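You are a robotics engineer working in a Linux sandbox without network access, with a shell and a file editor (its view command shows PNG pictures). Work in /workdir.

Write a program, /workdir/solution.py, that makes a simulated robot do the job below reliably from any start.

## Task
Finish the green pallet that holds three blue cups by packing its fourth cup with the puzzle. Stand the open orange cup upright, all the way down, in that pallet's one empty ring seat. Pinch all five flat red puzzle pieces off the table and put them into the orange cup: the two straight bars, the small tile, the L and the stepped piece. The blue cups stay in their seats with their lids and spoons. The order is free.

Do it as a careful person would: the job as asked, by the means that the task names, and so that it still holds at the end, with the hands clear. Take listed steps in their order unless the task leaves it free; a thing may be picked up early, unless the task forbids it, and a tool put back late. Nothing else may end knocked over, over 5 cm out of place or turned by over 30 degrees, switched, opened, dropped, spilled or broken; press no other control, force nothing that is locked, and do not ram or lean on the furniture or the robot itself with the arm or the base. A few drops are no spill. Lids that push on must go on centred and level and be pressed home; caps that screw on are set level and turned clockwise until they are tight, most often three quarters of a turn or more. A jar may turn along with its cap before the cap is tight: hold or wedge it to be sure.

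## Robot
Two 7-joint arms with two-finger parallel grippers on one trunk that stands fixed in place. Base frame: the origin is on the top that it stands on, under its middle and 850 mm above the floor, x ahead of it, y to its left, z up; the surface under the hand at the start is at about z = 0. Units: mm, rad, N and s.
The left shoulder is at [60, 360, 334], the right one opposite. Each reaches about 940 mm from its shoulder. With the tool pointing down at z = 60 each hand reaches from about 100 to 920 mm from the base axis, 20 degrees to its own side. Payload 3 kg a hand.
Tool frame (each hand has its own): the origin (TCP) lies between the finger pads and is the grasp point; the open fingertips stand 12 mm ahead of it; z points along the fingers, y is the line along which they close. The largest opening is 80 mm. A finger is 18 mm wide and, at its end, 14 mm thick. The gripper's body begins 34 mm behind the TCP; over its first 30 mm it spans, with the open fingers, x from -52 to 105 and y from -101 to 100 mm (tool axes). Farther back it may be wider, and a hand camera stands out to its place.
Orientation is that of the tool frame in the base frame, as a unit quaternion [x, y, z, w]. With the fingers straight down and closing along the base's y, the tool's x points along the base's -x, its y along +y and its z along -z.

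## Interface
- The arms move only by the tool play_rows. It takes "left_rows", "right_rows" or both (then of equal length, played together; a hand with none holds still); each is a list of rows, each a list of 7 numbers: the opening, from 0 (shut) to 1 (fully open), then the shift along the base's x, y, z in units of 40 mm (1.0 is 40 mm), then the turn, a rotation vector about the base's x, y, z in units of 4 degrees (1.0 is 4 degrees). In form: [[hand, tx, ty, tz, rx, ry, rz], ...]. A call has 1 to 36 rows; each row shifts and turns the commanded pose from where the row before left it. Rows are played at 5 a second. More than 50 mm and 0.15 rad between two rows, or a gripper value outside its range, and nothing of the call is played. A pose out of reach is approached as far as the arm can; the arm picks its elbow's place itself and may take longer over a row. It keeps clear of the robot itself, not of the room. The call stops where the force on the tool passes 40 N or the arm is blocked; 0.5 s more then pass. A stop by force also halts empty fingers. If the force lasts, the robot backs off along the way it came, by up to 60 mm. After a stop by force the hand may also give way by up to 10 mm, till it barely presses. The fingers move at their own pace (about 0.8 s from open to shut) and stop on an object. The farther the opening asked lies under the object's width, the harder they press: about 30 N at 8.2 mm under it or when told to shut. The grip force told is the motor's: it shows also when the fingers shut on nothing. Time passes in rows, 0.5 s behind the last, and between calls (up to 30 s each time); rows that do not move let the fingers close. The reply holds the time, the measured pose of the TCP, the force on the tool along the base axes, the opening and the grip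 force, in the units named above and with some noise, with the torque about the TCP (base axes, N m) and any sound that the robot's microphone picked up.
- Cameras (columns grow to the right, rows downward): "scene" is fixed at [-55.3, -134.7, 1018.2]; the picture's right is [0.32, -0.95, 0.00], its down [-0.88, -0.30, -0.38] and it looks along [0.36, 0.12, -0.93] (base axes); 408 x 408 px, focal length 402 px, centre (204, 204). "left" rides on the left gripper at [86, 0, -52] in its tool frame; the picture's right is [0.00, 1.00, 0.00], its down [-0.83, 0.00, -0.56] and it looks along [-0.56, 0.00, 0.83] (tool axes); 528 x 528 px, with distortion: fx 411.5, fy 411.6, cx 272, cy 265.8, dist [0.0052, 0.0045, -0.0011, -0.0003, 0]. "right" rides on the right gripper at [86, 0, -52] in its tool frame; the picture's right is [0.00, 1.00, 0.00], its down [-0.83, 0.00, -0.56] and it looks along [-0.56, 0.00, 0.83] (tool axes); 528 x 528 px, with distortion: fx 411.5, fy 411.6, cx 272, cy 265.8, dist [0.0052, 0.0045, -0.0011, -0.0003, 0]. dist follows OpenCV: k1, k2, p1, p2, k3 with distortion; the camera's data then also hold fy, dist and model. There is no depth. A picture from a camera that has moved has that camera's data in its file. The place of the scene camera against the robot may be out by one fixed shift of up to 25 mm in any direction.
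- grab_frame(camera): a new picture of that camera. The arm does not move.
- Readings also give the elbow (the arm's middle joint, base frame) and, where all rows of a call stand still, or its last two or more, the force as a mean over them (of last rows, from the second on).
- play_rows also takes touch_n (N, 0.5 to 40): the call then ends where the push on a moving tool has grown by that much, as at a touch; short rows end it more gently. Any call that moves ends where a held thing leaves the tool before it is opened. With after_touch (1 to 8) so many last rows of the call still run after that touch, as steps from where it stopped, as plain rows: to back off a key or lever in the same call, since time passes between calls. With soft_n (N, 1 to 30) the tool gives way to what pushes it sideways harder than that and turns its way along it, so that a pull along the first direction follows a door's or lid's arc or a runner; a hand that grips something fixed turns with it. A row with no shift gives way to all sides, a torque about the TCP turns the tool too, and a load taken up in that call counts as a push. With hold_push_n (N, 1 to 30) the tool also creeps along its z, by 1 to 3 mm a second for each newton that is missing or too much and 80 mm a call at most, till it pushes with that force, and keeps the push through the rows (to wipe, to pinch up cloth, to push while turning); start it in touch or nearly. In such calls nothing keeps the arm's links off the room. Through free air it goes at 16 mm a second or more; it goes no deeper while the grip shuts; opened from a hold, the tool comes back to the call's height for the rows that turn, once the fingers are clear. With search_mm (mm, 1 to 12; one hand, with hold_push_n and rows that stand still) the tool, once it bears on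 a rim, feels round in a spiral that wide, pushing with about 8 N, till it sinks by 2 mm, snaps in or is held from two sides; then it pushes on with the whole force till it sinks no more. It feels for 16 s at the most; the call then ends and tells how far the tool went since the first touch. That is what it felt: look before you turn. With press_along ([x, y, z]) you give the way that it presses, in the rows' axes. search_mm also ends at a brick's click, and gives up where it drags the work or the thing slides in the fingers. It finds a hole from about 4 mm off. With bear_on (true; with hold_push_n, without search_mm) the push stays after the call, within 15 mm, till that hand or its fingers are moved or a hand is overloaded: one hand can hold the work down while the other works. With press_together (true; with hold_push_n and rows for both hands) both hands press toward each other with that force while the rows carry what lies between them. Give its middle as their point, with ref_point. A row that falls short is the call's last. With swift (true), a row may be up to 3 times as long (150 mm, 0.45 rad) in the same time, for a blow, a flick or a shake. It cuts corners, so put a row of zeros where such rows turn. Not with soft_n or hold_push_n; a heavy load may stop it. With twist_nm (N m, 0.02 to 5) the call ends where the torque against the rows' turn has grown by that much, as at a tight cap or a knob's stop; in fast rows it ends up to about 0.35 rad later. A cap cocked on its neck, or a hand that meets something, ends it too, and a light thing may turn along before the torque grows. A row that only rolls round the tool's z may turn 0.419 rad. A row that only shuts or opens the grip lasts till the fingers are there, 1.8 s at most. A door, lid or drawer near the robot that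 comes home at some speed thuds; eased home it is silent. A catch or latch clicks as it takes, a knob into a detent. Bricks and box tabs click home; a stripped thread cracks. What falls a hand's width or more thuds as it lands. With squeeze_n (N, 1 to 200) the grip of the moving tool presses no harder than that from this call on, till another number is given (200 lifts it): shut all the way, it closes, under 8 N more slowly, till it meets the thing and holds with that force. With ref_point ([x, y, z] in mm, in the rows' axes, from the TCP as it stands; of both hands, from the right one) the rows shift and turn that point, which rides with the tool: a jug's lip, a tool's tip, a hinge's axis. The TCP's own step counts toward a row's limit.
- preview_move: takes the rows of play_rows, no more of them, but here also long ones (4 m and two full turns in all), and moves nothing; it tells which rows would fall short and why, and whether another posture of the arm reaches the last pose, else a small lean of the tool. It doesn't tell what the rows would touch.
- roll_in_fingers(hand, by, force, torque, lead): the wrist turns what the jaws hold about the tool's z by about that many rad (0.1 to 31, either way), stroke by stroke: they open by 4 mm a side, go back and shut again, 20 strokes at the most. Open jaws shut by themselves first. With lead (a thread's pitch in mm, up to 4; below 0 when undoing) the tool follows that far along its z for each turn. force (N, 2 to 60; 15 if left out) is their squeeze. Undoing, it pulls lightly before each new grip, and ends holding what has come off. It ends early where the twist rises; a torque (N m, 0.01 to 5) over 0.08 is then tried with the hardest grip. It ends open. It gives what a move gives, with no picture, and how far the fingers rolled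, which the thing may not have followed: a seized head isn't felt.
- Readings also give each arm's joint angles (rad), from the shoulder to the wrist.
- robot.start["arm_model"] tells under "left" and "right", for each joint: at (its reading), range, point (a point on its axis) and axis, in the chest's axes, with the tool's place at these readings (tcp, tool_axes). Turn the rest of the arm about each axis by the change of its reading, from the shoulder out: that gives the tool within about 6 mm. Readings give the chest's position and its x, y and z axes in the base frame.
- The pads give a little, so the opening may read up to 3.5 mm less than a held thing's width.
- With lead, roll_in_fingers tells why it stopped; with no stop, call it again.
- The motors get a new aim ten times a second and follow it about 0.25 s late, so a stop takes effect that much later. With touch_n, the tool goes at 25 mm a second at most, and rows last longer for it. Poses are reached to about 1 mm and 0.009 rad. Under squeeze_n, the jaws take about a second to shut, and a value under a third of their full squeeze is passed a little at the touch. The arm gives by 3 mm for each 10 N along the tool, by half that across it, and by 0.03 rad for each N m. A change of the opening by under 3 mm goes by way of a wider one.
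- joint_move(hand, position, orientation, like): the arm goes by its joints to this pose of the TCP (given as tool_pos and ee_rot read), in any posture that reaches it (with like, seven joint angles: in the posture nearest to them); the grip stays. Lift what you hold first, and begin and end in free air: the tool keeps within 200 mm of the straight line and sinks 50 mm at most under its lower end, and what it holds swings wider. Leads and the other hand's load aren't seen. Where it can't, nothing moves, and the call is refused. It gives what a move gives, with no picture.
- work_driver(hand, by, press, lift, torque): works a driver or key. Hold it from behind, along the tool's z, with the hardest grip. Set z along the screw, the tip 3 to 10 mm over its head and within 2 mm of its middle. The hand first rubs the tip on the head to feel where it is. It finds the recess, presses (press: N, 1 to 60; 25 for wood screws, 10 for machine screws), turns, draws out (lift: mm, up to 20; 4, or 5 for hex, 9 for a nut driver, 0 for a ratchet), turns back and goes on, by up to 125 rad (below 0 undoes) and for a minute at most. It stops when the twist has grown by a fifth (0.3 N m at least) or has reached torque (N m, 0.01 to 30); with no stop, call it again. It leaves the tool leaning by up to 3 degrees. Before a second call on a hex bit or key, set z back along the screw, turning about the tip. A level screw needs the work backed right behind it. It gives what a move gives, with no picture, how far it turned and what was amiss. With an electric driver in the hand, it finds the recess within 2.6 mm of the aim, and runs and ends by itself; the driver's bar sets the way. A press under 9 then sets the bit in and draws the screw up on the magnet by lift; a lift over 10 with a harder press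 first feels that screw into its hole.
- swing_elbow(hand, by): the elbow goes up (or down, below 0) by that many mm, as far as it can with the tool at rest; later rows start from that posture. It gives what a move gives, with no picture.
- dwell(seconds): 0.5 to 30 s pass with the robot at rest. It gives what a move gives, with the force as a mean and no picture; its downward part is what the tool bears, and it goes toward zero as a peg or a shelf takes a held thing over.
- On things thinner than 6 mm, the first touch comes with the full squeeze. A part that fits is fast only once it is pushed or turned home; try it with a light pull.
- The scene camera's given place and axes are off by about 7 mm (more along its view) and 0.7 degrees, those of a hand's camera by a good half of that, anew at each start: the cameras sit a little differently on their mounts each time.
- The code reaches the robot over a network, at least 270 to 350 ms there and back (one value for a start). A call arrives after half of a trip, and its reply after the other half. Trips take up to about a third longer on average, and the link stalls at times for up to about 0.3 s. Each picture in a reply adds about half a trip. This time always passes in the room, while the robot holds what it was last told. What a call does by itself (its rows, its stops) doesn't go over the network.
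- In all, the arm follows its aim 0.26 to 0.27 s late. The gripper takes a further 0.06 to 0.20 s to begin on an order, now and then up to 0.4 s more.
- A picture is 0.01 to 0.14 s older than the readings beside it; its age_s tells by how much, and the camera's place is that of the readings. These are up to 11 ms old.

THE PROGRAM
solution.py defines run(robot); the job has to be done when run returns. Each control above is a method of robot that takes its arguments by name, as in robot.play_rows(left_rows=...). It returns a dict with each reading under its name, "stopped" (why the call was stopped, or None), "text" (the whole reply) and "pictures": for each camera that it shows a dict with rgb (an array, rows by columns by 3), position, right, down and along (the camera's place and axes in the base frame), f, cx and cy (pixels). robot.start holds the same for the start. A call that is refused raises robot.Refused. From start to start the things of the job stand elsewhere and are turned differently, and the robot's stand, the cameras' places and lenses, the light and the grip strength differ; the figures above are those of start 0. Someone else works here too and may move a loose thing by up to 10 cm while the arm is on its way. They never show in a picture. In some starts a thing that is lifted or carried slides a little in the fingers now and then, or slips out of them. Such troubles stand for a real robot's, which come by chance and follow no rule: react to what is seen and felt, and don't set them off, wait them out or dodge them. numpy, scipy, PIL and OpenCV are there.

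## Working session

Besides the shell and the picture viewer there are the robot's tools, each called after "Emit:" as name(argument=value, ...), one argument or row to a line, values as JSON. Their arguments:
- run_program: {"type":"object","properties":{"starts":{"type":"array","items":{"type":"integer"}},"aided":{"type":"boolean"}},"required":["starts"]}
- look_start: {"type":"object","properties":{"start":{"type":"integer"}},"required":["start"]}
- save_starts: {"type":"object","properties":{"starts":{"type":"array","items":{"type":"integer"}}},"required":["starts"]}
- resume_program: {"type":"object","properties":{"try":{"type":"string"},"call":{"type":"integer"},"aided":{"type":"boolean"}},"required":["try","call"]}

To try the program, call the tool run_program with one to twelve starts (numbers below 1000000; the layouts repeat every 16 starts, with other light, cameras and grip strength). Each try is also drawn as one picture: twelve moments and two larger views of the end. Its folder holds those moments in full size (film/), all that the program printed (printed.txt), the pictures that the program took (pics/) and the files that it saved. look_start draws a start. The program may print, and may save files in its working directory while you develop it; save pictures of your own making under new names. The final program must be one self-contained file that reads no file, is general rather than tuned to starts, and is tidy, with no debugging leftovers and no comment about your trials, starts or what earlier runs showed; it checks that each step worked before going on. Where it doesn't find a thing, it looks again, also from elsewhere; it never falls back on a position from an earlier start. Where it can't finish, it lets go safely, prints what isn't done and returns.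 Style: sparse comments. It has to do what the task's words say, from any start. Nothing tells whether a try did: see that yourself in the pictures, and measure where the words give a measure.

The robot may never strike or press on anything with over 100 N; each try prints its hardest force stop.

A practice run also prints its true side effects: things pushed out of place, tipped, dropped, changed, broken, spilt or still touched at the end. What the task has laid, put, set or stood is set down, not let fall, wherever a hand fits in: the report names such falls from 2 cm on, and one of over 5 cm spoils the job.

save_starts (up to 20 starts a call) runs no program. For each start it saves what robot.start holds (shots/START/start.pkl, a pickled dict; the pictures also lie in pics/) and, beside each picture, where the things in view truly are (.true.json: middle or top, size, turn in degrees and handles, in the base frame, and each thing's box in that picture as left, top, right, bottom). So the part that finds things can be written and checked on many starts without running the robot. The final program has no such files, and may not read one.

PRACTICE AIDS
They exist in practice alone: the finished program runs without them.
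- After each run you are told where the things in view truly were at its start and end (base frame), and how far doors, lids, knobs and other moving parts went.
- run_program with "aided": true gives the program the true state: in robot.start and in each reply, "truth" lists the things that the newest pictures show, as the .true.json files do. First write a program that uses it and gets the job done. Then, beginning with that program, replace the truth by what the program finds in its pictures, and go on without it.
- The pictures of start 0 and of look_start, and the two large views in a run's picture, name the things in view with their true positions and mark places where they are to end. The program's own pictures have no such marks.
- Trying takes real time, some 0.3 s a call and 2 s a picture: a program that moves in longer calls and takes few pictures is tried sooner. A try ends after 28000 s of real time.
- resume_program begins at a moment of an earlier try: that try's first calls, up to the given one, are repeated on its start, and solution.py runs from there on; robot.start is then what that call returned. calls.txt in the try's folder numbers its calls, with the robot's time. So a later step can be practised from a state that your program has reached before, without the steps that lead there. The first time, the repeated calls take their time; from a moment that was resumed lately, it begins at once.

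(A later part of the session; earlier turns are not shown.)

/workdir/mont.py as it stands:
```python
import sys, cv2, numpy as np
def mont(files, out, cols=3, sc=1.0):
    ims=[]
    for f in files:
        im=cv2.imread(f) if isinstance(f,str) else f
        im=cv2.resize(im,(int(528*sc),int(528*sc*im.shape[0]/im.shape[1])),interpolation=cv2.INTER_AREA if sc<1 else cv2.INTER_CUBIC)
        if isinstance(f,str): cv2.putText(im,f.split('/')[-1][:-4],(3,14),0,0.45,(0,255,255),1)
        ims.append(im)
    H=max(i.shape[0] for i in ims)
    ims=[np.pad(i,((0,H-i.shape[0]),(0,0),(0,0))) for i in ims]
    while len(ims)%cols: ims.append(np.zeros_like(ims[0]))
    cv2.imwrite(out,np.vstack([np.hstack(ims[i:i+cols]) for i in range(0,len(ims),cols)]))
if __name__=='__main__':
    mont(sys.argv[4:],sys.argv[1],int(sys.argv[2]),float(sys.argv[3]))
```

```bash
cd /workdir && sed -n 521,1100p main.py; cat dev.py; cat lg.sh; cat ed.py
```

```text
        seen *= np.linalg.norm((at_rim - foot)[:, :2], axis=1) > RIM_OUTER + 2
        orange, total = orange + (value * seen).sum(), total + seen.sum()
    return total < 20 or orange > 0.15 * total


def find_cup(views, around, reach):
    """The upright cup that stands on the level of a point, within reach of it."""
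    step = 1.5
    span, half = int(reach / step), int(RIM_OUTER / step)
    pale = cv2.GaussianBlur(chart(views, "pale", around + CUP_HEIGHT * UP, span + half, step), (0, 0), 0.6)
    slope = np.gradient(np.log(pale + 0.1))
    steepness = np.hypot(*slope) + 0.03
    offsets = np.mgrid[-half:half + 1, -half:half + 1] * step
    radius = np.hypot(*offsets) + 1e-6
    ring = np.exp(-((radius - RIM_INNER) / 1.2) ** 2)
    votes = sum(cv2.matchTemplate(part / steepness, (ring * offset / radius).astype(np.float32), cv2.TM_CCORR)
                for part, offset in zip(slope, offsets))
    fits = []
    for _ in range(4):
        corner = cv2.minMaxLoc(votes)[3]
        cv2.circle(votes, corner, 20, 0, -1)
        fits.append(fit_rim(views, around + np.r_[(np.array(corner) - span) * step, CUP_HEIGHT], 4))
    for score, rim in sorted(fits, key=lambda fit: -fit[0]):
        foot = rim - CUP_HEIGHT * UP
        if score > 0.4 and sleeve_is_orange(views, foot):
            return Cup(foot, fit_loop(views, foot))
    return None


def blot_out(views, colour, outline):
    for view in views:
        pixels = np.rint(np.clip(view.project(outline), -5000, 5000)).astype(np.int32)
        view.layers[colour] = cv2.fillPoly(view.layers[colour].astype(np.uint8), [cv2.convexHull(pixels)], 0) > 0


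# ---------------------------------------------------------------- moving

class Arm:
    def __init__(self, robot, side):
        self.robot, self.side = robot, side
        self.sign = 1 if side == "right" else -1
        self.shoulder = np.array([60.0, -360.0 * self.sign, 334.0])
        self.reply = robot.start
        self.mount = np.zeros(6)
        self.aim_gap = self.gap
        self.pose = np.zeros(6)
        self.pose = self.measured()

    @property
    def gap(self):
        return self.reply[self.side + "_finger_gap"]

    def measured(self):
        axes = Rotation.from_quat(self.reply[self.side + "_ee_rot"]).as_matrix()
        yaw, pitch, roll = Rotation.from_matrix(axes @ DOWN).as_euler("ZYX", degrees=True)
        return np.r_[self.reply[self.side + "_tool_pos"], wrap(yaw, self.pose[3]), pitch, roll]

    def azimuth(self, point):
        return bearing(point[:2] - self.shoulder[:2])

    def easy_yaw(self, point):
        """The yaw in the middle of the wrist's range."""
        return self.azimuth(point) + 35 * self.sign

    def stretch(self, pose):
        """Distance from the shoulder to the wrist."""
        axis = frame(pose)[:, 2]
        inward = -heading(self.azimuth(pose))
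        inward -= axis * (inward @ axis)
        return np.linalg.norm(pose[:3] - 207 * axis + 88 * inward / np.linalg.norm(inward) - self.shoulder)

    def strain(self, pose):
        """0 well inside the arm's reach, 1 about at its limit."""
        stretch = self.stretch(pose)
        twist = abs(pose[3] - self.easy_yaw(pose))
        return max(0, (225 - stretch) / 30, (stretch - 665) / 40, (twist - 110) / 35)

    def raised(self, pose, height):
        """The pose at a travelling height, and far enough out for the elbow."""
        pose = shifted(pose, max(0, height - pose[2]) * UP)
        while apart(pose, self.shoulder) < 250 or self.stretch(pose) < 235:
            pose = shifted(pose, 10 * heading(self.azimuth(pose)))
        return pose

    def rows(self, poses):
        rows = []
        for a, b in zip([self.pose, *poses], poses):
            turn = Rotation.from_matrix(frame(b) @ frame(a).T).as_rotvec(degrees=True)
            rows.append(np.r_[np.clip(self.aim_gap / FULL_GAP, 0, 1), (b[:3] - a[:3]) / 40, turn / 4].tolist())
        return rows

    def steps(self, waypoints, step, turn):
        return [pose for a, b in zip([self.pose, *waypoints], waypoints) for pose in between(a, b, step, turn)]

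    def reaches(self, waypoints):
        poses = self.steps(waypoints, 1000, 60)
        poses = [poses[i] for i in np.unique(np.linspace(0, len(poses) - 1, 36).round().astype(int))]
        text = self.robot.preview_move(**{self.side + "_rows": self.rows(poses)})["text"]
        return "fall short" not in text

    def play(self, poses, **options):
        """Run through these poses. True if the last one was reached."""
        for first in range(0, len(poses), 36):
            part = poses[first:first + 36]
            self.reply = self.robot.play_rows(**{self.side + "_rows": self.rows(part)}, **options)
            self.pose = part[-1]
            error = self.measured() - self.pose
            if self.reply["stopped"] or np.abs(error).max() > 5:
                self.pose = self.pose + error
                return False
            self.pose = self.pose + 0.4 * error
        return True

    def move(self, *waypoints, step=45.0):
        if not self.play(self.steps(waypoints, step, 8) + [waypoints[-1]]):
            raise Setback(f"a move ended early ({self.reply['stopped']})")

    def feel(self, *waypoints, force=3.0, creep=0.0, creep_step=0.8):
        """Move until something is touched, creeping over the last stretch. True if it touched."""
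        end = waypoints[-1]
        brisk = [pose for pose in self.steps(waypoints, 4.0, 2) if np.linalg.norm(pose[:3] - end[:3]) >= creep]
        return not self.play(brisk + between(brisk[-1] if brisk else self.pose, end, creep_step, 2), touch_n=force)

    def set_gap(self, gap, rise=0.0):
        self.aim_gap = gap
        self.play([shifted(self.pose, rise * UP)] * 3, squeeze_n=SQUEEZE)

    def holds(self):
        return self.aim_gap == 0 and self.gap > 1.2

    def look(self):
        return View(self.robot.grab_frame(camera=self.side)["pictures"][self.side], self.gap, self.mount)


# ---------------------------------------------------------------- the job

Pinch = namedtuple("Pinch", "pose hover gap width piece")

# Views as (azimuth from the shoulder, distance of the target, elevation, yaw off the azimuth).
SWEEP = [(-30, 330, 90, 0), (-32, 620, 70, 0), (-5, 620, 68, 0), (10, 330, 90, 0), (22, 620, 68, 0),
         (50, 780, 56, 0), (50, 560, 72, 0), (72, 640, 66, 0), (55, 330, 90, 0)]
WIDE_SWEEP = [(70, 330, 85, 40), (62, 620, 65, 30), (35, 700, 62, -40), (30, 430, 80, 90), (8, 680, 62, 50),
              (-5, 400, 80, -70), (-20, 680, 62, -40), (-30, 480, 75, 90), (-50, 560, 70, 30), (-65, 330, 90, 0)]


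class Job:
    def __init__(self, robot):
        self.robot = robot
        self.arm = Arm(robot, "right")
        self.calibrated = False
        self.station = self.spare_pallet = self.loaded_pallet = self.seat = self.cup = None
        self.pieces, self.strays = [], []
        self.seated = False
        self.packed = 0
        self.failed_pinches = []

    # -- what is where

    def obstacles(self, cup=True, without=None):
        parts = [ROBOT_STAND, self.station, self.spare_pallet, self.loaded_pallet]
        parts += [piece_prisms(piece) for piece in self.pieces + self.strays if piece is not without]
        if cup and self.cup:
            parts.append(cup_prisms(self.cup))
        return np.vstack([part for part in parts if part is not None])

    def route(self, goal, load=np.zeros((0, 3))):
        """Waypoints to a pose, at the lowest height that keeps the hand and its load well clear."""
        arm, prisms = self.arm, self.obstacles()
        points = np.vstack([hand_points(max(arm.gap, arm.aim_gap)), load])
        for height in (100, 160, 220, 290, 360):
            start, end = arm.raised(arm.pose, height), arm.raised(goal, height)
            path = [start] + [arm.raised(pose, height) for pose in between(start, end, 44, 24)]
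            if all(clearance(to_base(pose, points), prisms) > 18 for pose in path):
                break
        return path + [goal]

    def look_from(self, target, distance, yaw, elevation):
        arm = self.arm
        pose = view_pose(target, distance, yaw, elevation)
        while arm.stretch(pose) > 680 and elevation > 50:
            elevation -= 2
            pose = view_pose(target, distance, yaw, elevation)
        pose[3] = wrap(yaw, arm.easy_yaw(pose))
        arm.aim_gap = FULL_GAP
        arm.play(arm.steps(self.route(arm.raised(pose, 0)), 45, 8))
        return arm.look()

    def sweep(self, places):
        arm = self.arm
        if abs(places[0][0] - arm.azimuth(arm.pose)) > abs(places[-1][0] - arm.azimuth(arm.pose)):
            places = places[::-1]
        arm.play(arm.steps([arm.raised(arm.pose, 330)], 45, 8))
        return [self.look_from(arm.shoulder * [1, 1, 0] + distance * heading(azimuth), 540, azimuth + yaw, elevation)
                for azimuth, distance, elevation, yaw in places]

    def calibrate(self, views):
        arm = self.arm
        marks = flat_things(views, "red")
        if not marks:
            return
        middle = np.median(marks, axis=0)
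        azimuth = arm.azimuth(middle)
        target = arm.shoulder * [1, 1, 0] + np.clip(apart(middle, arm.shoulder), 400, 500) * heading(azimuth)
        views += [self.look_from(target, 430, azimuth + yaw, elevation) for yaw, elevation in ((-70, 70), (60, 62), (140, 78))]
        mount = fit_mount(views)
        if mount is not None:
            arm.mount, self.calibrated = mount, True
        for view in views:
            view.remount(arm.mount)

    def find_pallets(self, views):
        score, number, place = locate(views, "blue", LID_PATTERNS, TABLE_MIDDLE + LID_LEVEL * UP, TABLE_REACH, range(0, 360, 4))
        if score > 0.4:
            self.set_loaded_pallet(place, number)
            for colour in ("green", "dark green"):
                blot_out(views, colour, pallet_outline(self.loaded_pallet))
        score, _, place = locate(views, "green", [PALLET_RINGS], TABLE_MIDDLE + RING_TOP * UP, TABLE_REACH, range(0, 180, 4))
        if score > 0.3:
            self.spare_pallet = laid(PALLET, *place)
            blot_out(views, "green", pallet_outline(self.spare_pallet))

    def set_loaded_pallet(self, place, number):
        lids = LID_PLACES[number]
        middle = lids[1] / 2
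        spoons = lids + 50 * (lids - middle) / np.linalg.norm(middle)
        prisms = [*laid(PALLET, *middle, 0), *(disc(*lid, 49, 132) for lid in lids),
                  *(disc(*spoon, 36, 151) for spoon in spoons)]
        self.loaded_pallet = laid(prisms, *place)
        self.seat = np.array([place[0], place[1], SEAT_FLOOR])

    def survey(self, wide):
        views = self.sweep(SWEEP)
        if wide:
            views += self.sweep(WIDE_SWEEP)
        if not self.calibrated:
            self.calibrate(views)
        self.find_pallets(views)
        if self.station is None:
            self.station = find_station(views)
        if not self.seated:
            self.cup = find_cup(views, TABLE_MIDDLE, TABLE_REACH)
        if self.cup:
            blot_out(views, "red", self.cup.foot + circle(RIM_OUTER, CUP_HEIGHT))
        self.pieces, self.strays = find_pieces(views, "red", 0.4), find_pieces(views, "green", 0.6)

    # -- the cup

    def measure_seat(self):
        middle = np.r_[self.loaded_pallet[0, :2], LID_LEVEL]
        view = self.look_from(middle, 380, self.arm.azimuth(middle), 62)
        score, number, place = locate([view], "blue", LID_PATTERNS, middle, 200, range(0, 360, 4))
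        if score < 0.5:
            raise Setback("the three blue cups are not where they were")
        target = np.r_[place[:2], RING_TOP]
        view = self.look_from(target, 280, self.arm.azimuth(target), 78)
        score, _, (x, y, _) = locate([view], "green", [SEAT_RING], target, 15, [0])
        if score < 0.6:
            raise Setback("the fourth seat does not look empty")
        self.set_loaded_pallet((x, y, place[2]), number)

    def rim_pinch(self, foot, direction, side):
        """The pose that pinches the cup's wall in this direction from its axis, leaning as the wall does."""
        radius = (RIM_INNER + RIM_OUTER) / 2 - 0.5 - CUP_TAPER * PINCH_DEPTH
        point = foot + radius * heading(direction) + (CUP_HEIGHT - PINCH_DEPTH) * UP
        lean = np.degrees(np.arctan(CUP_TAPER))
        return np.r_[point, wrap(direction + 90 * side, self.arm.easy_yaw(point)), 0, lean * side]

    def plan_cup(self):
        """Yield (pick pose, put pose), the roomiest and easiest first."""
        arm, cup, prisms = self.arm, self.cup, self.obstacles(cup=False)
        tall = prisms[prisms[:, 6] > POST_TOP + 1]
        directions = np.arange(0, 360, 15)
        loop_room = [clearance(self.seat + cup_points(angle) + 25 * UP, tall) for angle in directions]
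        plans = []
        for side in (1, -1):
            picks, puts = ([self.rim_pinch(foot, angle, side) for angle in directions] for foot in (cup.foot, self.seat))
            pick_costs, put_costs = ([
                max(0, 18 - clearance(to_base(pose, hand_points(gap)), prisms))
                + 10 * max(arm.strain(pose), arm.strain(shifted(pose, 70 * UP))) for pose in poses]
                for poses, gap in ((picks, 32), (puts, 18)))
            for i, j in itertools.product(range(len(directions)), repeat=2):
                loop = wrap(cup.loop - directions[i])
                room = np.interp(directions[j] + loop, directions, loop_room, period=360)
                if abs(loop) > 55:
                    cost = pick_costs[i] + put_costs[j] + max(0, 14 - room) + abs(picks[i][3] - puts[j][3]) / 60
                    plans.append((cost + self.bad_luck(picks[i]), picks[i], puts[j]))
        return [plan[1:] for plan in sorted(plans, key=lambda plan: plan[0])]

    def bad_luck(self, pose):
        return 6 * sum(apart(pose, old) < 12 and np.abs(pose[3:] - old[3:]).max() < 12 for old in self.failed_pinches)

    def carry_path(self, pick, put, load):
        """A low way for the cup, in over the pallet's free corner."""
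        arm, prisms = self.arm, self.obstacles(cup=False)
        outward = self.seat[:2] - self.loaded_pallet[0, :2]
        points = np.vstack([hand_points(5), load])
        for foot_z, out in ((POST_TOP + 13, 90), (POST_TOP + 13, 140), (170, 0)):
            above = shifted(put, (foot_z - SEAT_FLOOR) * UP)
            start = shifted(pick, (foot_z - self.cup.foot[2]) * UP)
            corner = shifted(above, out * heading(bearing(outward)))
            path = [start, *(arm.raised(pose, 0) for pose in between(start, corner, 25, 12)), *between(corner, above, 25, 12)]
            if all(clearance(to_base(pose, points), prisms) > 8 for pose in path):
                break
        return path

    def hover_over_cup(self):
        arm = self.arm
        for _ in range(3):
            arm.aim_gap = 32
            for pick, put in self.plan_cup()[:12]:
                load = to_tool(pick, self.cup.foot + cup_points(self.cup.loop))
                hover = shifted(pick, -75 * frame(pick)[:, 2])
< truncated lines 313-356 >
... if not touched or arm.pose[2] - put[2] > 3:
            raise Setback("the cup did not go down into its seat")
        arm.set_gap(18)
        arm.move(shifted(arm.pose, -70 * frame(arm.pose)[:, 2]), step=15)
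        self.cup = Cup(self.seat.copy(), self.cup.loop + put[3] - pick[3])
        self.check_seated()

    def check_seated(self):
        target = self.seat + CUP_HEIGHT * UP
        views = [self.look_from(target, 230, self.arm.azimuth(target) + yaw, 62) for yaw in (-35, 55)]
        score, rim = fit_rim(views, target, 10, free_height=True)
        self.seated = score > 0.3 and apart(rim, target) < 5 and abs(rim[2] - target[2]) < 3
        if not self.seated:
            raise Setback("the cup does not stand right in its seat")
        self.cup = self.cup._replace(foot=rim - CUP_HEIGHT * UP)

    # -- the pieces

    def pinch_options(self, piece):
        """(cost, grip, yaw, pitch, roll, gap) of the ways to pinch a piece, whatever is round it."""
        for grip, flip, skew, pitch, roll, (room, room_cost) in itertools.product(
                piece.shape.grips, (90, -90), (0, 10, -10, 20, -20, 30, -30), (0, 9, -9, 18, -16, 27, 35, 42),
                (0, 4, -4), ((7, 0), (3.5, 3))):
            _, _, direction, width, cost = grip
            if abs(skew) > (30 if width < 20 else 20 if width < 40 else 10) or (roll and width > 35):
                continue
            yaw = wrap(piece.yaw + direction + flip + skew, self.arm.easy_yaw(np.array(piece[1:4])))
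            gap = width / np.cos(np.radians(skew)) + 18 * np.tan(np.radians(abs(skew))) + 2 * room
            cost += room_cost + abs(skew) / 8 + (skew / 14) ** 2 + abs(pitch) / 14 + (pitch / 22) ** 2 + abs(roll) * 1.2
            yield cost + abs(yaw - self.arm.easy_yaw(np.array(piece[1:4]))) / 90, grip, yaw, pitch, roll, gap

    def plan_pinches(self, piece):
        """Yield the pinches that fit, the best first."""
        arm, own = self.arm, piece_prisms(piece)
        prisms = self.obstacles(without=piece)
        prisms = prisms[prisms[:, 6] > piece.z + 3.5]
        ready = []
        for number, (cost, grip, yaw, pitch, roll, gap) in enumerate(sorted(self.pinch_options(piece))):
            while ready and ready[0][0] <= cost:
                yield heapq.heappop(ready)[2]
            spot = np.r_[turned(grip[:2], piece.yaw) + (piece.x, piece.y), piece.z]
            pose = pose_with([-9 * np.sin(np.radians(pitch)), 0, 9.5], spot, yaw, pitch, roll)
            fingers = finger_points(gap)
            pose[2] += piece.z - to_base(pose, fingers)[:, 2].min()
            hover = shifted(pose, -52 * frame(pose)[:, 2] + 12 * np.sin(np.radians(pitch)) * UP)
            strain = max(arm.strain(pose), arm.strain(hover))
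            if strain > 1.4:
                continue
            fit = clearance(to_base(pose, fingers), own)
            points = hand_points(gap)
            room = min(clearance(to_base(pose, points), prisms), to_base(pose, HAND_BODY)[:, 2].min() - piece.z)
            if fit < 2 or room < 2:
                continue
            way_out = [(pose + hover) / 2, hover] + [arm.raised(hover, height) for height in (100, 160, 220)]
            room = min(room, *(clearance(to_base(stop, points), prisms) for stop in way_out))
            if room >= 2:
                cost += max(0, 12 - room) ** 2 / 5 + max(0, 4 - fit) + 6 * strain + self.bad_luck(pose)
                heapq.heappush(ready, (cost, number, Pinch(pose, hover, gap, grip[3], piece)))
        yield from (entry[2] for entry in sorted(ready))

    def choose_pinch(self, piece, near):
        refused = []
        for pinch in self.plan_pinches(piece):
            if any(np.abs(pinch.pose[3:] - old[3:]).max() < 6 and apart(pinch.pose, old) < 6 for old in refused):
                continue
            self.arm.aim_gap = pinch.gap
            way = [pinch.hover] if near and np.abs(pinch.hover - self.arm.pose).max() < 12 else self.route(pinch.hover)
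            if self.arm.reaches(way + [pinch.pose]):
                return pinch, way
            refused.append(pinch.pose)
            if len(refused) == 40:
                break
        raise Setback(f"the hand cannot get at the {piece.shape.name}")

    def hover_over_piece(self, index):
        for attempt in range(4):
            piece = self.pieces[index]
            pinch, way = self.choose_pinch(piece, attempt > 0)
            self.arm.move(*way)
            view = self.arm.look()
            blot_out([view], "red", self.cup.foot + circle(RIM_OUTER, CUP_HEIGHT))
            score, seen = fit_piece([view], np.array([piece.x, piece.y, piece.z + THICKNESS / 2]), reach=25)
            if score < 0.6:
                raise Setback(f"the {piece.shape.name} is not where it was")
            self.pieces[index] = seen
            if np.linalg.norm(piece_corners(seen)[:, None] - piece_corners(piece), axis=2).min(axis=1).max() < 4:
                offset = np.array([seen.x - piece.x, seen.y - piece.y, 0])
                return pinch._replace(pose=shifted(pinch.pose, offset), hover=shifted(pinch.hover, offset),
                                      piece=piece._replace(x=seen.x, y=seen.y))
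        raise Setback(f"the {piece.shape.name} does not stay in its place")

    def pick_piece(self, pinch):
        """Returns the pose at which the piece was taken."""
        arm = self.arm
        touched = arm.feel(shifted(pinch.pose, 8 * UP), shifted(pinch.pose, -3.5 * UP), creep=9)
        if arm.pose[2] > pinch.pose[2] + 3.5:
            raise Setback("the fingers touched something above the piece's foot")
        arm.set_gap(0, rise=1.0 if touched else 0.0)
        if abs(arm.gap + 1 - pinch.width) > 4:
            arm.set_gap(pinch.gap)
            raise Setback("the piece is not squarely between the fingers")
        taken = arm.pose
        arm.move(shifted(taken, 8 * UP), pinch.hover, step=15)
        return taken

    def held_piece(self, view, piece, taken):
        """The corners, in the tool's frame, of the piece that this view shows between the fingers."""
        middle = np.array([piece.x, piece.y, piece.z + THICKNESS / 2])
        score, _, (x, y, yaw) = locate([view.carried(self.arm.measured(), taken)], "red", [piece.shape.pattern],
                                       middle, 16, int(piece.yaw) + np.arange(-36, 37, 6))
        return to_tool(taken, piece_corners(piece._replace(x=x, y=y, yaw=yaw))) if score > 0.25 else None

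    def release_point(self, load, gap, margin):
        """The point of the tool to bring to the middle of the rim, so that the open fingers are deepest in the cup."""
        points = np.vstack([load, finger_points(gap)])
        is_load = np.arange(len(points)) < len(load)
        line = np.arange(-30, 30.1, 0.75)
        middles = np.array(list(itertools.product(line, line)))
        radii = np.linalg.norm(points[:, None, :2] - middles, axis=2) + 1.5 * is_load[:, None]
        for depth in range(20, -18, -1):
            below = points[:, 2] + depth
            room = (RIM_INNER - CUP_TAPER * np.maximum(below, 0)[:, None] - radii)[is_load | (below > -4)].min(axis=0)
            if room.max() > margin:
                break
        return np.r_[middles[np.argmax(room)], -depth]

    def release_yaw(self, point, gap):
        arm, rim, prisms = self.arm, self.cup.foot + CUP_HEIGHT * UP, self.obstacles(cup=False)
        easy = arm.easy_yaw(rim)
        now = easy + arm.pose[3] - arm.easy_yaw(arm.pose)
        return min(easy + np.arange(-110, 111, 10), key=lambda yaw: abs(yaw - now) / 40 + max(
            0, 14 - clearance(to_base(pose_with(point, rim, yaw), hand_points(gap)), prisms)))

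    def put_in_cup(self, pinch, taken):
        arm, rim = self.arm, self.cup.foot + CUP_HEIGHT * UP
        load = to_tool(taken, piece_corners(pinch.piece))
        gap = max(arm.gap, pinch.width) + 4
        point = self.release_point(load, gap, 4.5)
        yaw = self.release_yaw(point, gap)
        above = pose_with(point * [1, 1, 0], rim + 62 * UP, yaw)
        arm.move(*self.route(above, load), step=35)
        for margin in (4.5, 7.0, 12.0):
            view = arm.look()
            score, rim = fit_rim([view], rim, 6)
            if score < 0.25:
                self.seated = False
                raise Setback("the cup is not where it was")
            seen = self.held_piece(view, pinch.piece, taken)
            pose = pose_with(self.release_point(load if seen is None else seen, gap, margin), rim, yaw)
            touched = arm.feel(np.r_[pose[:2], rim[2] + 40, pose[3:]], pose, force=2.5)
            if not arm.holds():
                raise Setback("the piece slipped out over the cup")
            if not touched:
                break
            arm.move(np.r_[arm.pose[:2], above[2:]], step=15)
        else:
            raise Setback("the piece does not pass the cup's rim")
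        arm.set_gap(gap)
        arm.move(np.r_[arm.pose[:2], above[2:]], step=15)
        if self.held_piece(arm.look(), pinch.piece, taken) is not None:
            arm.set_gap(gap + 15)
        self.packed += 1

    def pack_pieces(self):
        """Pack the pieces that are known, those that lie most freely first."""
        self.pieces.sort(key=lambda piece: clearance(piece_corners(piece) + 10 * UP, self.obstacles(without=piece), 150))
        while self.pieces and self.seated:
            pinch = None
            try:
                pinch = self.hover_over_piece(-1)
                self.put_in_cup(pinch, self.pick_piece(pinch))
            except Setback as setback:
                print("Setback:", setback)
                if pinch:
                    self.failed_pinches.append(pinch.pose)
                    self.let_go(pinch.pose, pinch.gap)
            self.pieces.pop()

    # -- the whole

    def let_go(self, pose, gap):
        """Set what the hand still holds down where it was taken, and draw the hand back."""
        arm = self.arm
        if arm.holds():
            arm.play(arm.steps(self.route(shifted(pose, 45 * UP)), 25, 8))
            arm.feel(shifted(arm.pose, (pose[2] - 3 - arm.pose[2]) * UP), force=2.5, creep=12, creep_step=1.2)
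            arm.set_gap(gap)
        arm.play(arm.steps([shifted(arm.pose, -55 * frame(arm.pose)[:, 2])], 15, 8))

    def work(self):
        left = Arm(self.robot, "left")
        left.play(left.steps([shifted(left.pose, 60 * UP), np.array([260.0, 380, 560, 0, 0, 0])], 45, 8))
        wide = False
        for _ in range(4):
            self.survey(wide)
            if self.seated and not self.pieces and (self.packed >= PIECE_COUNT or wide):
                break
            wide = self.cup is None or self.seat is None or self.packed + len(self.pieces) < PIECE_COUNT
            try:
                if not self.seated and self.cup and self.seat is not None:
                    self.seat_cup()
                if self.seated:
                    self.pack_pieces()
            except Setback as setback:
                print("Setback:", setback)
                return


def run(robot):
    job = Job(robot)
    job.work()
    print("seated", job.seated, "packed", job.packed, "left", len(job.pieces))


# ======================= development wrapper (never in the final file)
import time as _time, traceback as _tb
np.set_printoptions(precision=2, suppress=True, linewidth=200)
_T0 = _time.time()
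_N = [0, 0.0]
def LOG(*a):
    with open('log.txt', 'a') as f:
        print('[%3d %5.0fs %4.0fr]' % (_N[0], _N[1], _time.time() - _T0), *a, file=f)
def _short(v):
    if isinstance(v, Piece): return 'Piece(%s %.1f %.1f %.1f yaw %.1f)' % (v.shape.name, v.x, v.y, v.z, v.yaw)
    if isinstance(v, Pinch): return 'Pinch(%s gap %.1f w %.1f)' % (v.pose, v.gap, v.width)
    if isinstance(v, (View, Job, Arm)): return ''
    if isinstance(v, (float, np.floating)): return '%.2f' % v
    if isinstance(v, np.ndarray): return str(v) if v.size < 13 else 'arr%s' % (v.shape,)
    if isinstance(v, (list, tuple)): return '(' + ', '.join(_short(x) for x in list(v)[:8]) + ')'
    return str(v)[:80]
def _trace(owner, name, args=False):
    f = owner[name] if isinstance(owner, dict) else getattr(owner, name)
    def g(*a, **k):
        t = _time.process_time()
        if not isinstance(owner, dict): LOG('>>', name)
        try:
            r = f(*a, **k)
        except Setback as e:
            LOG('!!', name, e); raise
        LOG('  ', name, _short([x for x in a if isinstance(x, str)]), '->', _short(r), 'cpu %.1f' % (_time.process_time() - t))
        return r
    if isinstance(owner, dict): owner[name] = g
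    else: setattr(owner, name, g)
for _n in 'locate fit_mount flat_things fit_piece fit_rim fit_loop find_cup fit_held_cup fit_lying_cup'.split():
    if _n in globals(): _trace(globals(), _n)
for _n in 'survey measure_seat hover_over_cup seat_cup check_seated choose_pinch pick_piece release_point held_piece put_in_cup let_go lower_cup stand_cup_up held_load'.split():
    if hasattr(Job, _n): _trace(Job, _n)
class _Robot:
    def __init__(s, r):
        s._r = r; s.start = r.start; s.Refused = r.Refused
    def __getattr__(s, name):
        f = getattr(s._r, name)
        def g(**k):
            r = f(**k); _N[0] += 1; _N[1] = r.get('time_s', _N[1])
            if name == 'play_rows':
                h = 'right' if 'right_rows' in k else 'left'
                a = Rotation.from_matrix(Rotation.from_quat(r[h + '_ee_rot']).as_matrix() @ DOWN).as_euler('ZYX', degrees=True)
                heard = [l for l in r['text'].split('\n') if 'heard' in l]
                LOG('play', h[0], len(k[h + '_rows']), {x: y for x, y in k.items() if 'rows' not in x} or '', np.array(r[h + '_tool_pos']), a.round(1), 'F', r[h + '_contact_force'], 'gap', r[h + '_finger_gap'], 'q', np.array(r[h + '_joint angles']), ('STOP ' + str(r['stopped'])[:150]) if r['stopped'] else '', *heard)
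            elif name == 'preview_move':
                LOG('preview', r['text'][:200])
            elif name == 'grab_frame':
                LOG('grab', k['camera'])
            else:
                LOG(name, r['text'][:300])
            return r
        return g
_run = run
def run(robot):
    try:
        _run(_Robot(robot))
    except Exception:
        LOG(_tb.format_exc()); print(_tb.format_exc()[-600:])
    LOG('END cpu', _time.process_time())
#!/bin/bash
# compact log view: lg.sh run from to
sed -E 's/ q \[[^]]*\]//; s/\{.touch_n.: ([0-9.]+)\}/T\1/; s/\{.squeeze_n.: [0-9.]+\}/SQ/; s/ +/ /g; s/ cpu 0\.[0-9]//; s/\(right hand\): //; s/the force on the tool changed by as much.*/touch/' runs/$1/log.txt | grep -v -e '>> ' -e 'locate (red' | awk -v a=$2 -v b=$3 '{n=$0; sub(/^\[ */,"",n); n=n+0; if(n>=a&&n<=b)print}' | cut -c1-${4:-190}
s=open('/workdir/main.py').read()
def rep(a,b,n=1):
    global s
    assert s.count(a)>=1,(a,s.count(a))
    s=s.replace(a,b) if n==0 else s.replace(a,b,n)
def cut(a,b,new):
    global s
    i=s.index(a); j=s.index(b,i); s=s[:i]+new+s[j:]
def save():
    open('/workdir/main.py','w').write(s); compile(s,'main.py','exec')
```

```bash
cd /workdir && grep -n "def hover_over_cup" main.py && sed -n '/def hover_over_cup/,/def check_seated/p' main.py; ./lg.sh 012_start4 0 200 | tail -32
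```

```text
826:    def hover_over_cup(self):
    def hover_over_cup(self):
        arm = self.arm
        for _ in range(3):
            arm.aim_gap = 32
            for pick, put in self.plan_cup()[:12]:
                load = to_tool(pick, self.cup.foot + cup_points(self.cup.loop))
                hover = shifted(pick, -75 * frame(pick)[:, 2])
                way = self.route(hover)
                if arm.reaches(way + [pick] + self.carry_path(pick, put, load) + [put]):
                    break
            else:
                raise Setback("no way to carry the cup was found")
            arm.move(*way)
            score, rim = fit_rim([arm.look()], self.cup.foot + CUP_HEIGHT * UP, 12)
            if score > 0.3:
                offset = rim - CUP_HEIGHT * UP - self.cup.foot
                self.cup = self.cup._replace(foot=self.cup.foot + offset)
                return shifted(pick, offset), put, load
            self.look_for_cup()
        raise Setback("the cup does not stay in sight")

    def look_for_cup(self):
        target = self.cup.foot + 60 * UP
        azimuth = self.arm.azimuth(target)
        views = [self.look_from(target, 360, azimuth + yaw, elevation) for yaw, elevation in ((30, 60), (0, 88))]
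        cup = find_cup(views, self.cup.foot, 150)
        if cup is None:
            raise Setback("the cup is not where it was")
        self.cup = cup

    def seat_cup(self):
        arm = self.arm
        self.measure_seat()
        self.look_for_cup()
        pick, put, load = self.hover_over_cup()
        if arm.feel(shifted(pick, -35 * frame(pick)[:, 2]), pick, force=2.0):
            self.failed_pinches.append(pick)
            raise Setback("the fingers touched on the way to the cup's rim")
        arm.set_gap(0)
        if not 1.2 < arm.gap < 9:
            self.failed_pinches.append(pick)
            raise Setback("the cup's wall is not between the fingers")
        arm.look()
        path = self.carry_path(pick, put, load)
        arm.move(path[0], step=15)
        arm.look()
        arm.move(*path[1:], step=25)
        arm.look()
        touched = arm.feel(shifted(put, -4 * UP), force=2.5, creep=34, creep_step=1.5)
        arm.look()
        if not touched or arm.pose[2] - put[2] > 3:
            raise Setback("the cup did not go down into its seat")
        arm.set_gap(18)
        arm.move(shifted(arm.pose, -70 * frame(arm.pose)[:, 2]), step=15)
        self.cup = Cup(self.seat.copy(), self.cup.loop + put[3] - pick[3])
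        self.check_seated()

    def check_seated(self):
[ 28 80s 165r] grab right
[ 28 80s 179r] locate (blue) -> (0.84, 0, [450.04 85.01 0. ]) cpu 3.4
[ 29 86s 182r] play r 7 [450.8 86.2 222.3] [48.6 22.2 0.1] F [-0.3, -0.5, 0.9] gap 80.1 
[ 30 86s 184r] grab right
[ 30 86s 184r] locate (green) -> (0.92, 0, [453.17 86.67 1.8 ])
[ 30 86s 184r] measure_seat () -> None cpu 3.6
[ 31 89s 186r] play r 8 [ 395.3 -152.1 314.2] [68.7 4.3 0.2] F [0.3, 0.0, 0.2] gap 80.1 
[ 32 89s 188r] grab right
[ 33 93s 190r] play r 11 [458.4 -41.2 329.7] [38.5 32.6 -0.2] F [-0.4, -0.3, -0.4] gap 80.1 
[ 34 93s 191r] grab right
[ 34 93s 192r] fit_rim () -> (0.75, [432.47 -61.64 95. ])
[ 34 93s 192r] fit_rim () -> (0.04, [448.53 63.14 95. ])
[ 34 93s 192r] fit_rim () -> (0.03, [433.33 25.38 95. ])
[ 34 93s 192r] fit_rim () -> (0.03, [526.19 24.34 95. ])
[ 34 93s 192r] fit_loop () -> 354.00
[ 34 93s 192r] find_cup () -> ([432.47 -61.64 0. ], 354.00)
[ 35 93s 193r] preview every row is in reach
[ 36 98s 195r] play r 13 [ 445.9 -107.4 157.4] [15.3 -0.1 7.7] F [0.3, 0.0, -1.2] gap 32.7 
[ 37 98s 197r] grab right
[ 37 98s 197r] fit_rim () -> (0.71, [432.5 -61.91 95. ])
[ 37 98s 197r] hover_over_cup () -> ([442.22 -98.2 83. 15. 0. 7.97], [443.44 50.38 110. -15. 0. 7.97], arr(250, 3))
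[ 38 104s 201r] play r 21 T2.0 [442.1 -99.2 82.8] [15. -0.2 8.1] F [-0.2, -0.1, -0.5] gap 32.7 
[ 39 106s 203r] play r 3 SQ [442.2 -99.1 83.1] [14.8 -0.4 8.2] F [0.4, 0.1, 0.8] gap 4.6 
[ 40 106s 204r] grab right
[ 41 108s 207r] play r 6 [443. -98.8 146.6] [14.9 0. 7.8] F [-0.2, 0.5, 0.0] gap 4.6 
[ 42 108s 209r] grab right
[ 43 112s 213r] play r 10 [444. 50.8 146.7] [-14.9 0.1 8. ] F [0.7, 0.5, -0.1] gap 4.2 
[ 44 112s 215r] grab right
[ 45 118s 224r] play r 26 T2.5 [444.1 50.3 113.8] [-14.9 0.1 8. ] F [0.3, -0.5, 0.6] gap 4.2 STOP stopped in row 22 touch
[ 46 118s 226r] grab right
[ 46 118s 226r] !! seat_cup the cup did not go down into its seat
[ 46 118s 226r] END cpu 34.068376111
```

```bash
cd /workdir && ls runs/012_start4 runs/012_start4/pics | grep -v json; cat runs/012_start4/printed.txt
```

```text
runs/012_start4:
calls.txt
film
film.png
log.txt
pics
printed.txt
solution.py

runs/012_start4/pics:
000_left.png
000_right.png
000_scene.png
005_right.png
007_right.png
010_right.png
012_right.png
015_right.png
017_right.png
020_right.png
022_right.png
025_right.png
028_right.png
031_right.png
033_right.png
036_right.png
039_right.png
041_right.png
044_right.png
048_right.png
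052_right.png
054_right.png
057_right.png
059_right.png
Setback: the cup did not go down into its seat
seated False packed 0 left 5
```

```bash
cd /workdir && python3 mont.py tmp/a.png 3 0.9 runs/012_start4/pics/{048,052,054,057,059}_right.png; cat runs/012_start4/calls.txt | tail -22 | cut -c1-150; for s in 0 7 9 11 12 14 15 5; do echo start $s; grep -A12 "the fingers\|seat_cup" runs/012_start$s/log.txt >/dev/null; ./lg.sh 012_start$s 0 300 | grep -A14 hover_over_cup | grep -e hover_over -e "T2.5"; done
```

```text
25 49.2 s play_rows
26 49.5 s grab_frame
27 79.6 s play_rows
28 80.0 s grab_frame
29 85.9 s play_rows
30 86.2 s grab_frame
31 89.0 s play_rows
32 89.4 s grab_frame
33 92.7 s play_rows
34 93.0 s grab_frame
35 94.2 s preview_move
36 98.3 s play_rows
37 98.6 s grab_frame
38 104.1 s play_rows
39 105.9 s play_rows
40 106.2 s grab_frame
41 108.5 s play_rows
42 108.8 s grab_frame
43 111.9 s play_rows
44 112.2 s grab_frame
45 117.8 s play_rows
46 118.1 s grab_frame
start 0
[ 37 95s 195r] hover_over_cup () -> ([246.14 -41.36 83. 105. 0. 7.97], [275.59 109.33 110. 75. 0. 7.97], arr(250, 3))
[ 45 116s 222r] play r 26 T2.5 [275. 109.8 111.7] [74.9 -0.1 7.9] F [0.3, 0.1, 0.2] gap 4.1 STOP stopped in row 24 touch
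start 7
[ 37 99s 192r] hover_over_cup () -> ([305.29 -17.61 83. 15. 0. 7.97], [443.05 196.88 110. -15. 0. 7.97], arr(250, 3))
[ 45 120s 221r] play r 26 T2.5 [442.9 197.3 111.7] [-15.1 0.2 7.8] F [-1.4, -0.1, 0.1] gap 3.6 STOP stopped in row 24 touch
start 9
[ 37 91s 174r] hover_over_cup () -> ([194.37 -60.62 83. 90. 0. -7.97], [333.49 122.38 110. 120. 0. -7.97], arr(250, 3))
[ 45 112s 202r] play r 26 T2.5 [333. 122.6 110.6] [120.2 0.1 -8.1] F [0.7, -0.8, 0.5] gap 4.2 STOP stopped in row 25 touch
start 11
[ 37 95s 173r] hover_over_cup () -> ([ 374.53 -195.78 83. 60. 0. 7.97], [462.4 85.39 110. 15. 0. 7.97], arr(250, 3))
[ 45 116s 203r] play r 26 T2.5 [462.4 85.6 110.8] [15. -0. 8.1] F [0.4, 0.8, 0.7] gap 3.9 STOP stopped in row 24 touch
start 12
[ 37 95s 193r] hover_over_cup () -> ([305.95 -32.12 83. -15. 0. 7.97], [337.56 104.06 110. -15. 0. 7.97], arr(250, 3))
[ 45 116s 222r] play r 27 T2.5 [339.1 103.7 110.7] [-15. -0.2 8. ] F [0.2, 1.0, 0.9] gap 3.7 STOP stopped in row 27 touch
start 14
[ 37 95s 186r] hover_over_cup () -> ([399.6 54.22 83. 15. 0. 7.97], [442.92 197.31 110. -15. 0. 7.97], arr(250, 3))
[ 45 115s 212r] play r 26 T2.5 [442.7 196.9 111.5] [-15. -0.1 8. ] F [-0.4, -0.3, -0.2] gap 3.7 STOP stopped in row 24 touch
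start 15
[ 37 97s 198r] hover_over_cup () -> ([ 307.14 -125.11 83. 30. 0. 7.97], [472.49 38.75 110. 30. 0. 7.97], arr(250, 3))
[ 45 119s 228r] play r 27 T2.5 [473.3 39. 110.4] [30.1 -0. 8. ] F [-0.5, 0.7, -0.3] gap 3.6 STOP stopped in row 26 touch
start 5
[ 37 96s 182r] hover_over_cup () -> ([269. -32.75 83. 105. 0. -7.97], [294.09 180.29 110. 105. 0. -7.97], arr(250, 3))
[ 45 118s 211r] play r 26 T2.5 [294.8 180.6 110.6] [105. 0.1 -8. ] F [0.7, 0.0, 0.2] gap 4.5 STOP stopped in row 25 touch
```

View /workdir/tmp/a.png

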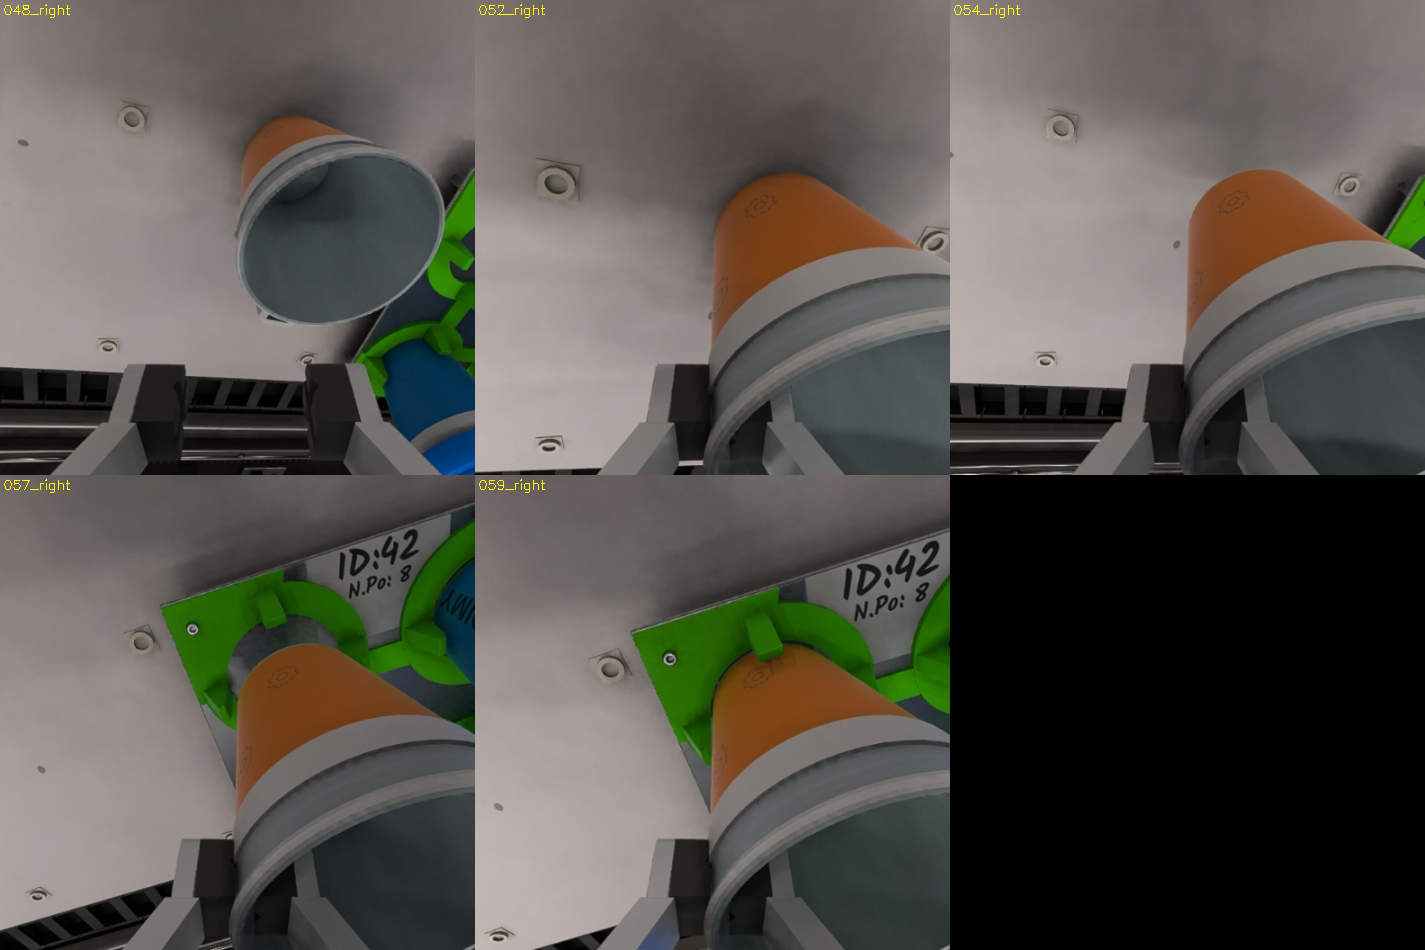

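```bash
cd /workdir && ./lg.sh 012_start1 34 200 | tail -14; ls runs/012_start1/pics runs/012_start1/film | grep -v json | tail -22; cat runs/012_start1/printed.txt; ./lg.sh 012_start5 0 400 | grep -n -e '!!' -e survey -e 'STOP' | cut -c1-170
```

```text
[ 34 91s 184r] find_cup () -> ([341.38 -32.2 0. ], 357.00)
[ 35 91s 185r] preview every row is in reach
[ 36 99s 190r] play r 24 [328.8 -79.5 157.4] [165.1 0. -7.9] F [0.8, 0.3, -0.4] gap 32.5 
[ 37 99s 192r] grab right
[ 37 99s 192r] fit_rim () -> (0.71, [341.08 -32.68 95. ])
[ 37 99s 192r] hover_over_cup () -> ([331.36 -68.97 83. 165. 0. -7.97], [426.71 195.37 110. 135. 0. -7.97], arr(250, 3))
[ 38 105s 196r] play r 21 T2.0 [331.5 -69.2 83.4] [165. -0. -8.] F [0.5, 0.1, -0.5] gap 32.5 
[ 39 106s 198r] play r 3 SQ [331.5 -69.1 83.7] [165. -0. -8.1] F [0.9, -0.3, 0.4] gap 3.4 
[ 40 106s 200r] grab right
[ 41 109s 204r] play r 6 [330.3 -70.2 146.2] [165. 0. -7.9] F [0.6, 0.3, -0.3] gap 3.4 
[ 42 109s 205r] grab right
[ 43 112s 209r] play r 14 [355.1 95.2 146.3] [140.5 -0.2 -7.6] F [-0.3, -0.1, 0.4] gap 0.1 STOP stopped in row 9 the held thing left the tool; the commanded pose is now the measured one
[ 43 112s 209r] !! seat_cup a move ended early (stopped in row 9 the held thing left the tool; the commanded pose is now the measured one)
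[ 43 112s 209r] END cpu 30.047838975
000_left.png
000_right.png
000_scene.png
005_right.png
007_right.png
010_right.png
012_right.png
015_right.png
017_right.png
020_right.png
022_right.png
025_right.png
028_right.png
031_right.png
033_right.png
037_right.png
040_right.png
042_right.png
045_right.png
049_right.png
053_right.png
055_right.png
Setback: a move ended early (stopped in row 9 (right hand): the held thing left the tool; the commanded pose is now the measured one)
seated False packed 0 left 5
47:[ 26 50s 143r] survey () -> None cpu 20.8
77:[ 45 118s 211r] play r 26 T2.5 [294.8 180.6 110.6] [105. 0.1 -8. ] F [0.7, 0.0, 0.2] gap 4.5 STOP stopped in row 25 touch
99:[ 60 156s 251r] play r 27 T3.0 [ 261.1 -142.5 13.6] [127.6 8.9 0.1] F [-0.5, -0.1, 1.2] gap 42.9 STOP stopped in row 25 touch
120:[ 72 189s 286r] play r 28 T3.0 [ 210.6 -298.6 15.3] [13.2 35.2 -0. ] F [-1.0, 0.2, 0.3] gap 44.8 STOP stopped in row 24 touch
125:[ 75 197s 295r] play r 26 [315.9 2.1 151.9] [40.5 14. 0.3] F [0.2, 1.0, -0.4] gap 0.1 STOP stopped in row 17 the held thing left the tool; the commanded pose is now t
126:[ 75 197s 295r] !! put_in_cup a move ended early (stopped in row 17 the held thing left the tool; the commanded pose is now the measured one)
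134:[ 80 211s 307r] play r 26 T3.0 [ 624.6 -163.5 12.4] [64.8 0.1 -0.2] F [0.6, -0.4, 0.3] gap 30.9 STOP stopped in row 23 touch
155:[ 92 244s 342r] play r 27 T3.0 [ 362.2 -306.5 12.6] [73.7 0. 0.2] F [-0.3, 0.2, 0.4] gap 31.6 STOP stopped in row 22 touch
198:[119 299s 411r] survey () -> None cpu 9.5
207:[127 299s 436r] !! choose_pinch the hand cannot get at the tile
213:[131 332s 455r] play r 26 T3.0 [ 258.8 -113.2 12.4] [83.4 0. 0.2] F [0.0, 0.1, -0.4] gap 28.1 STOP stopped in row 23 touch
255:[158 384s 526r] survey () -> None cpu 9.1
263:[165 384s 544r] !! choose_pinch the hand cannot get at the tile
290:[184 431s 582r] survey () -> None cpu 7.0
299:[192 431s 596r] !! choose_pinch the hand cannot get at the tile
```

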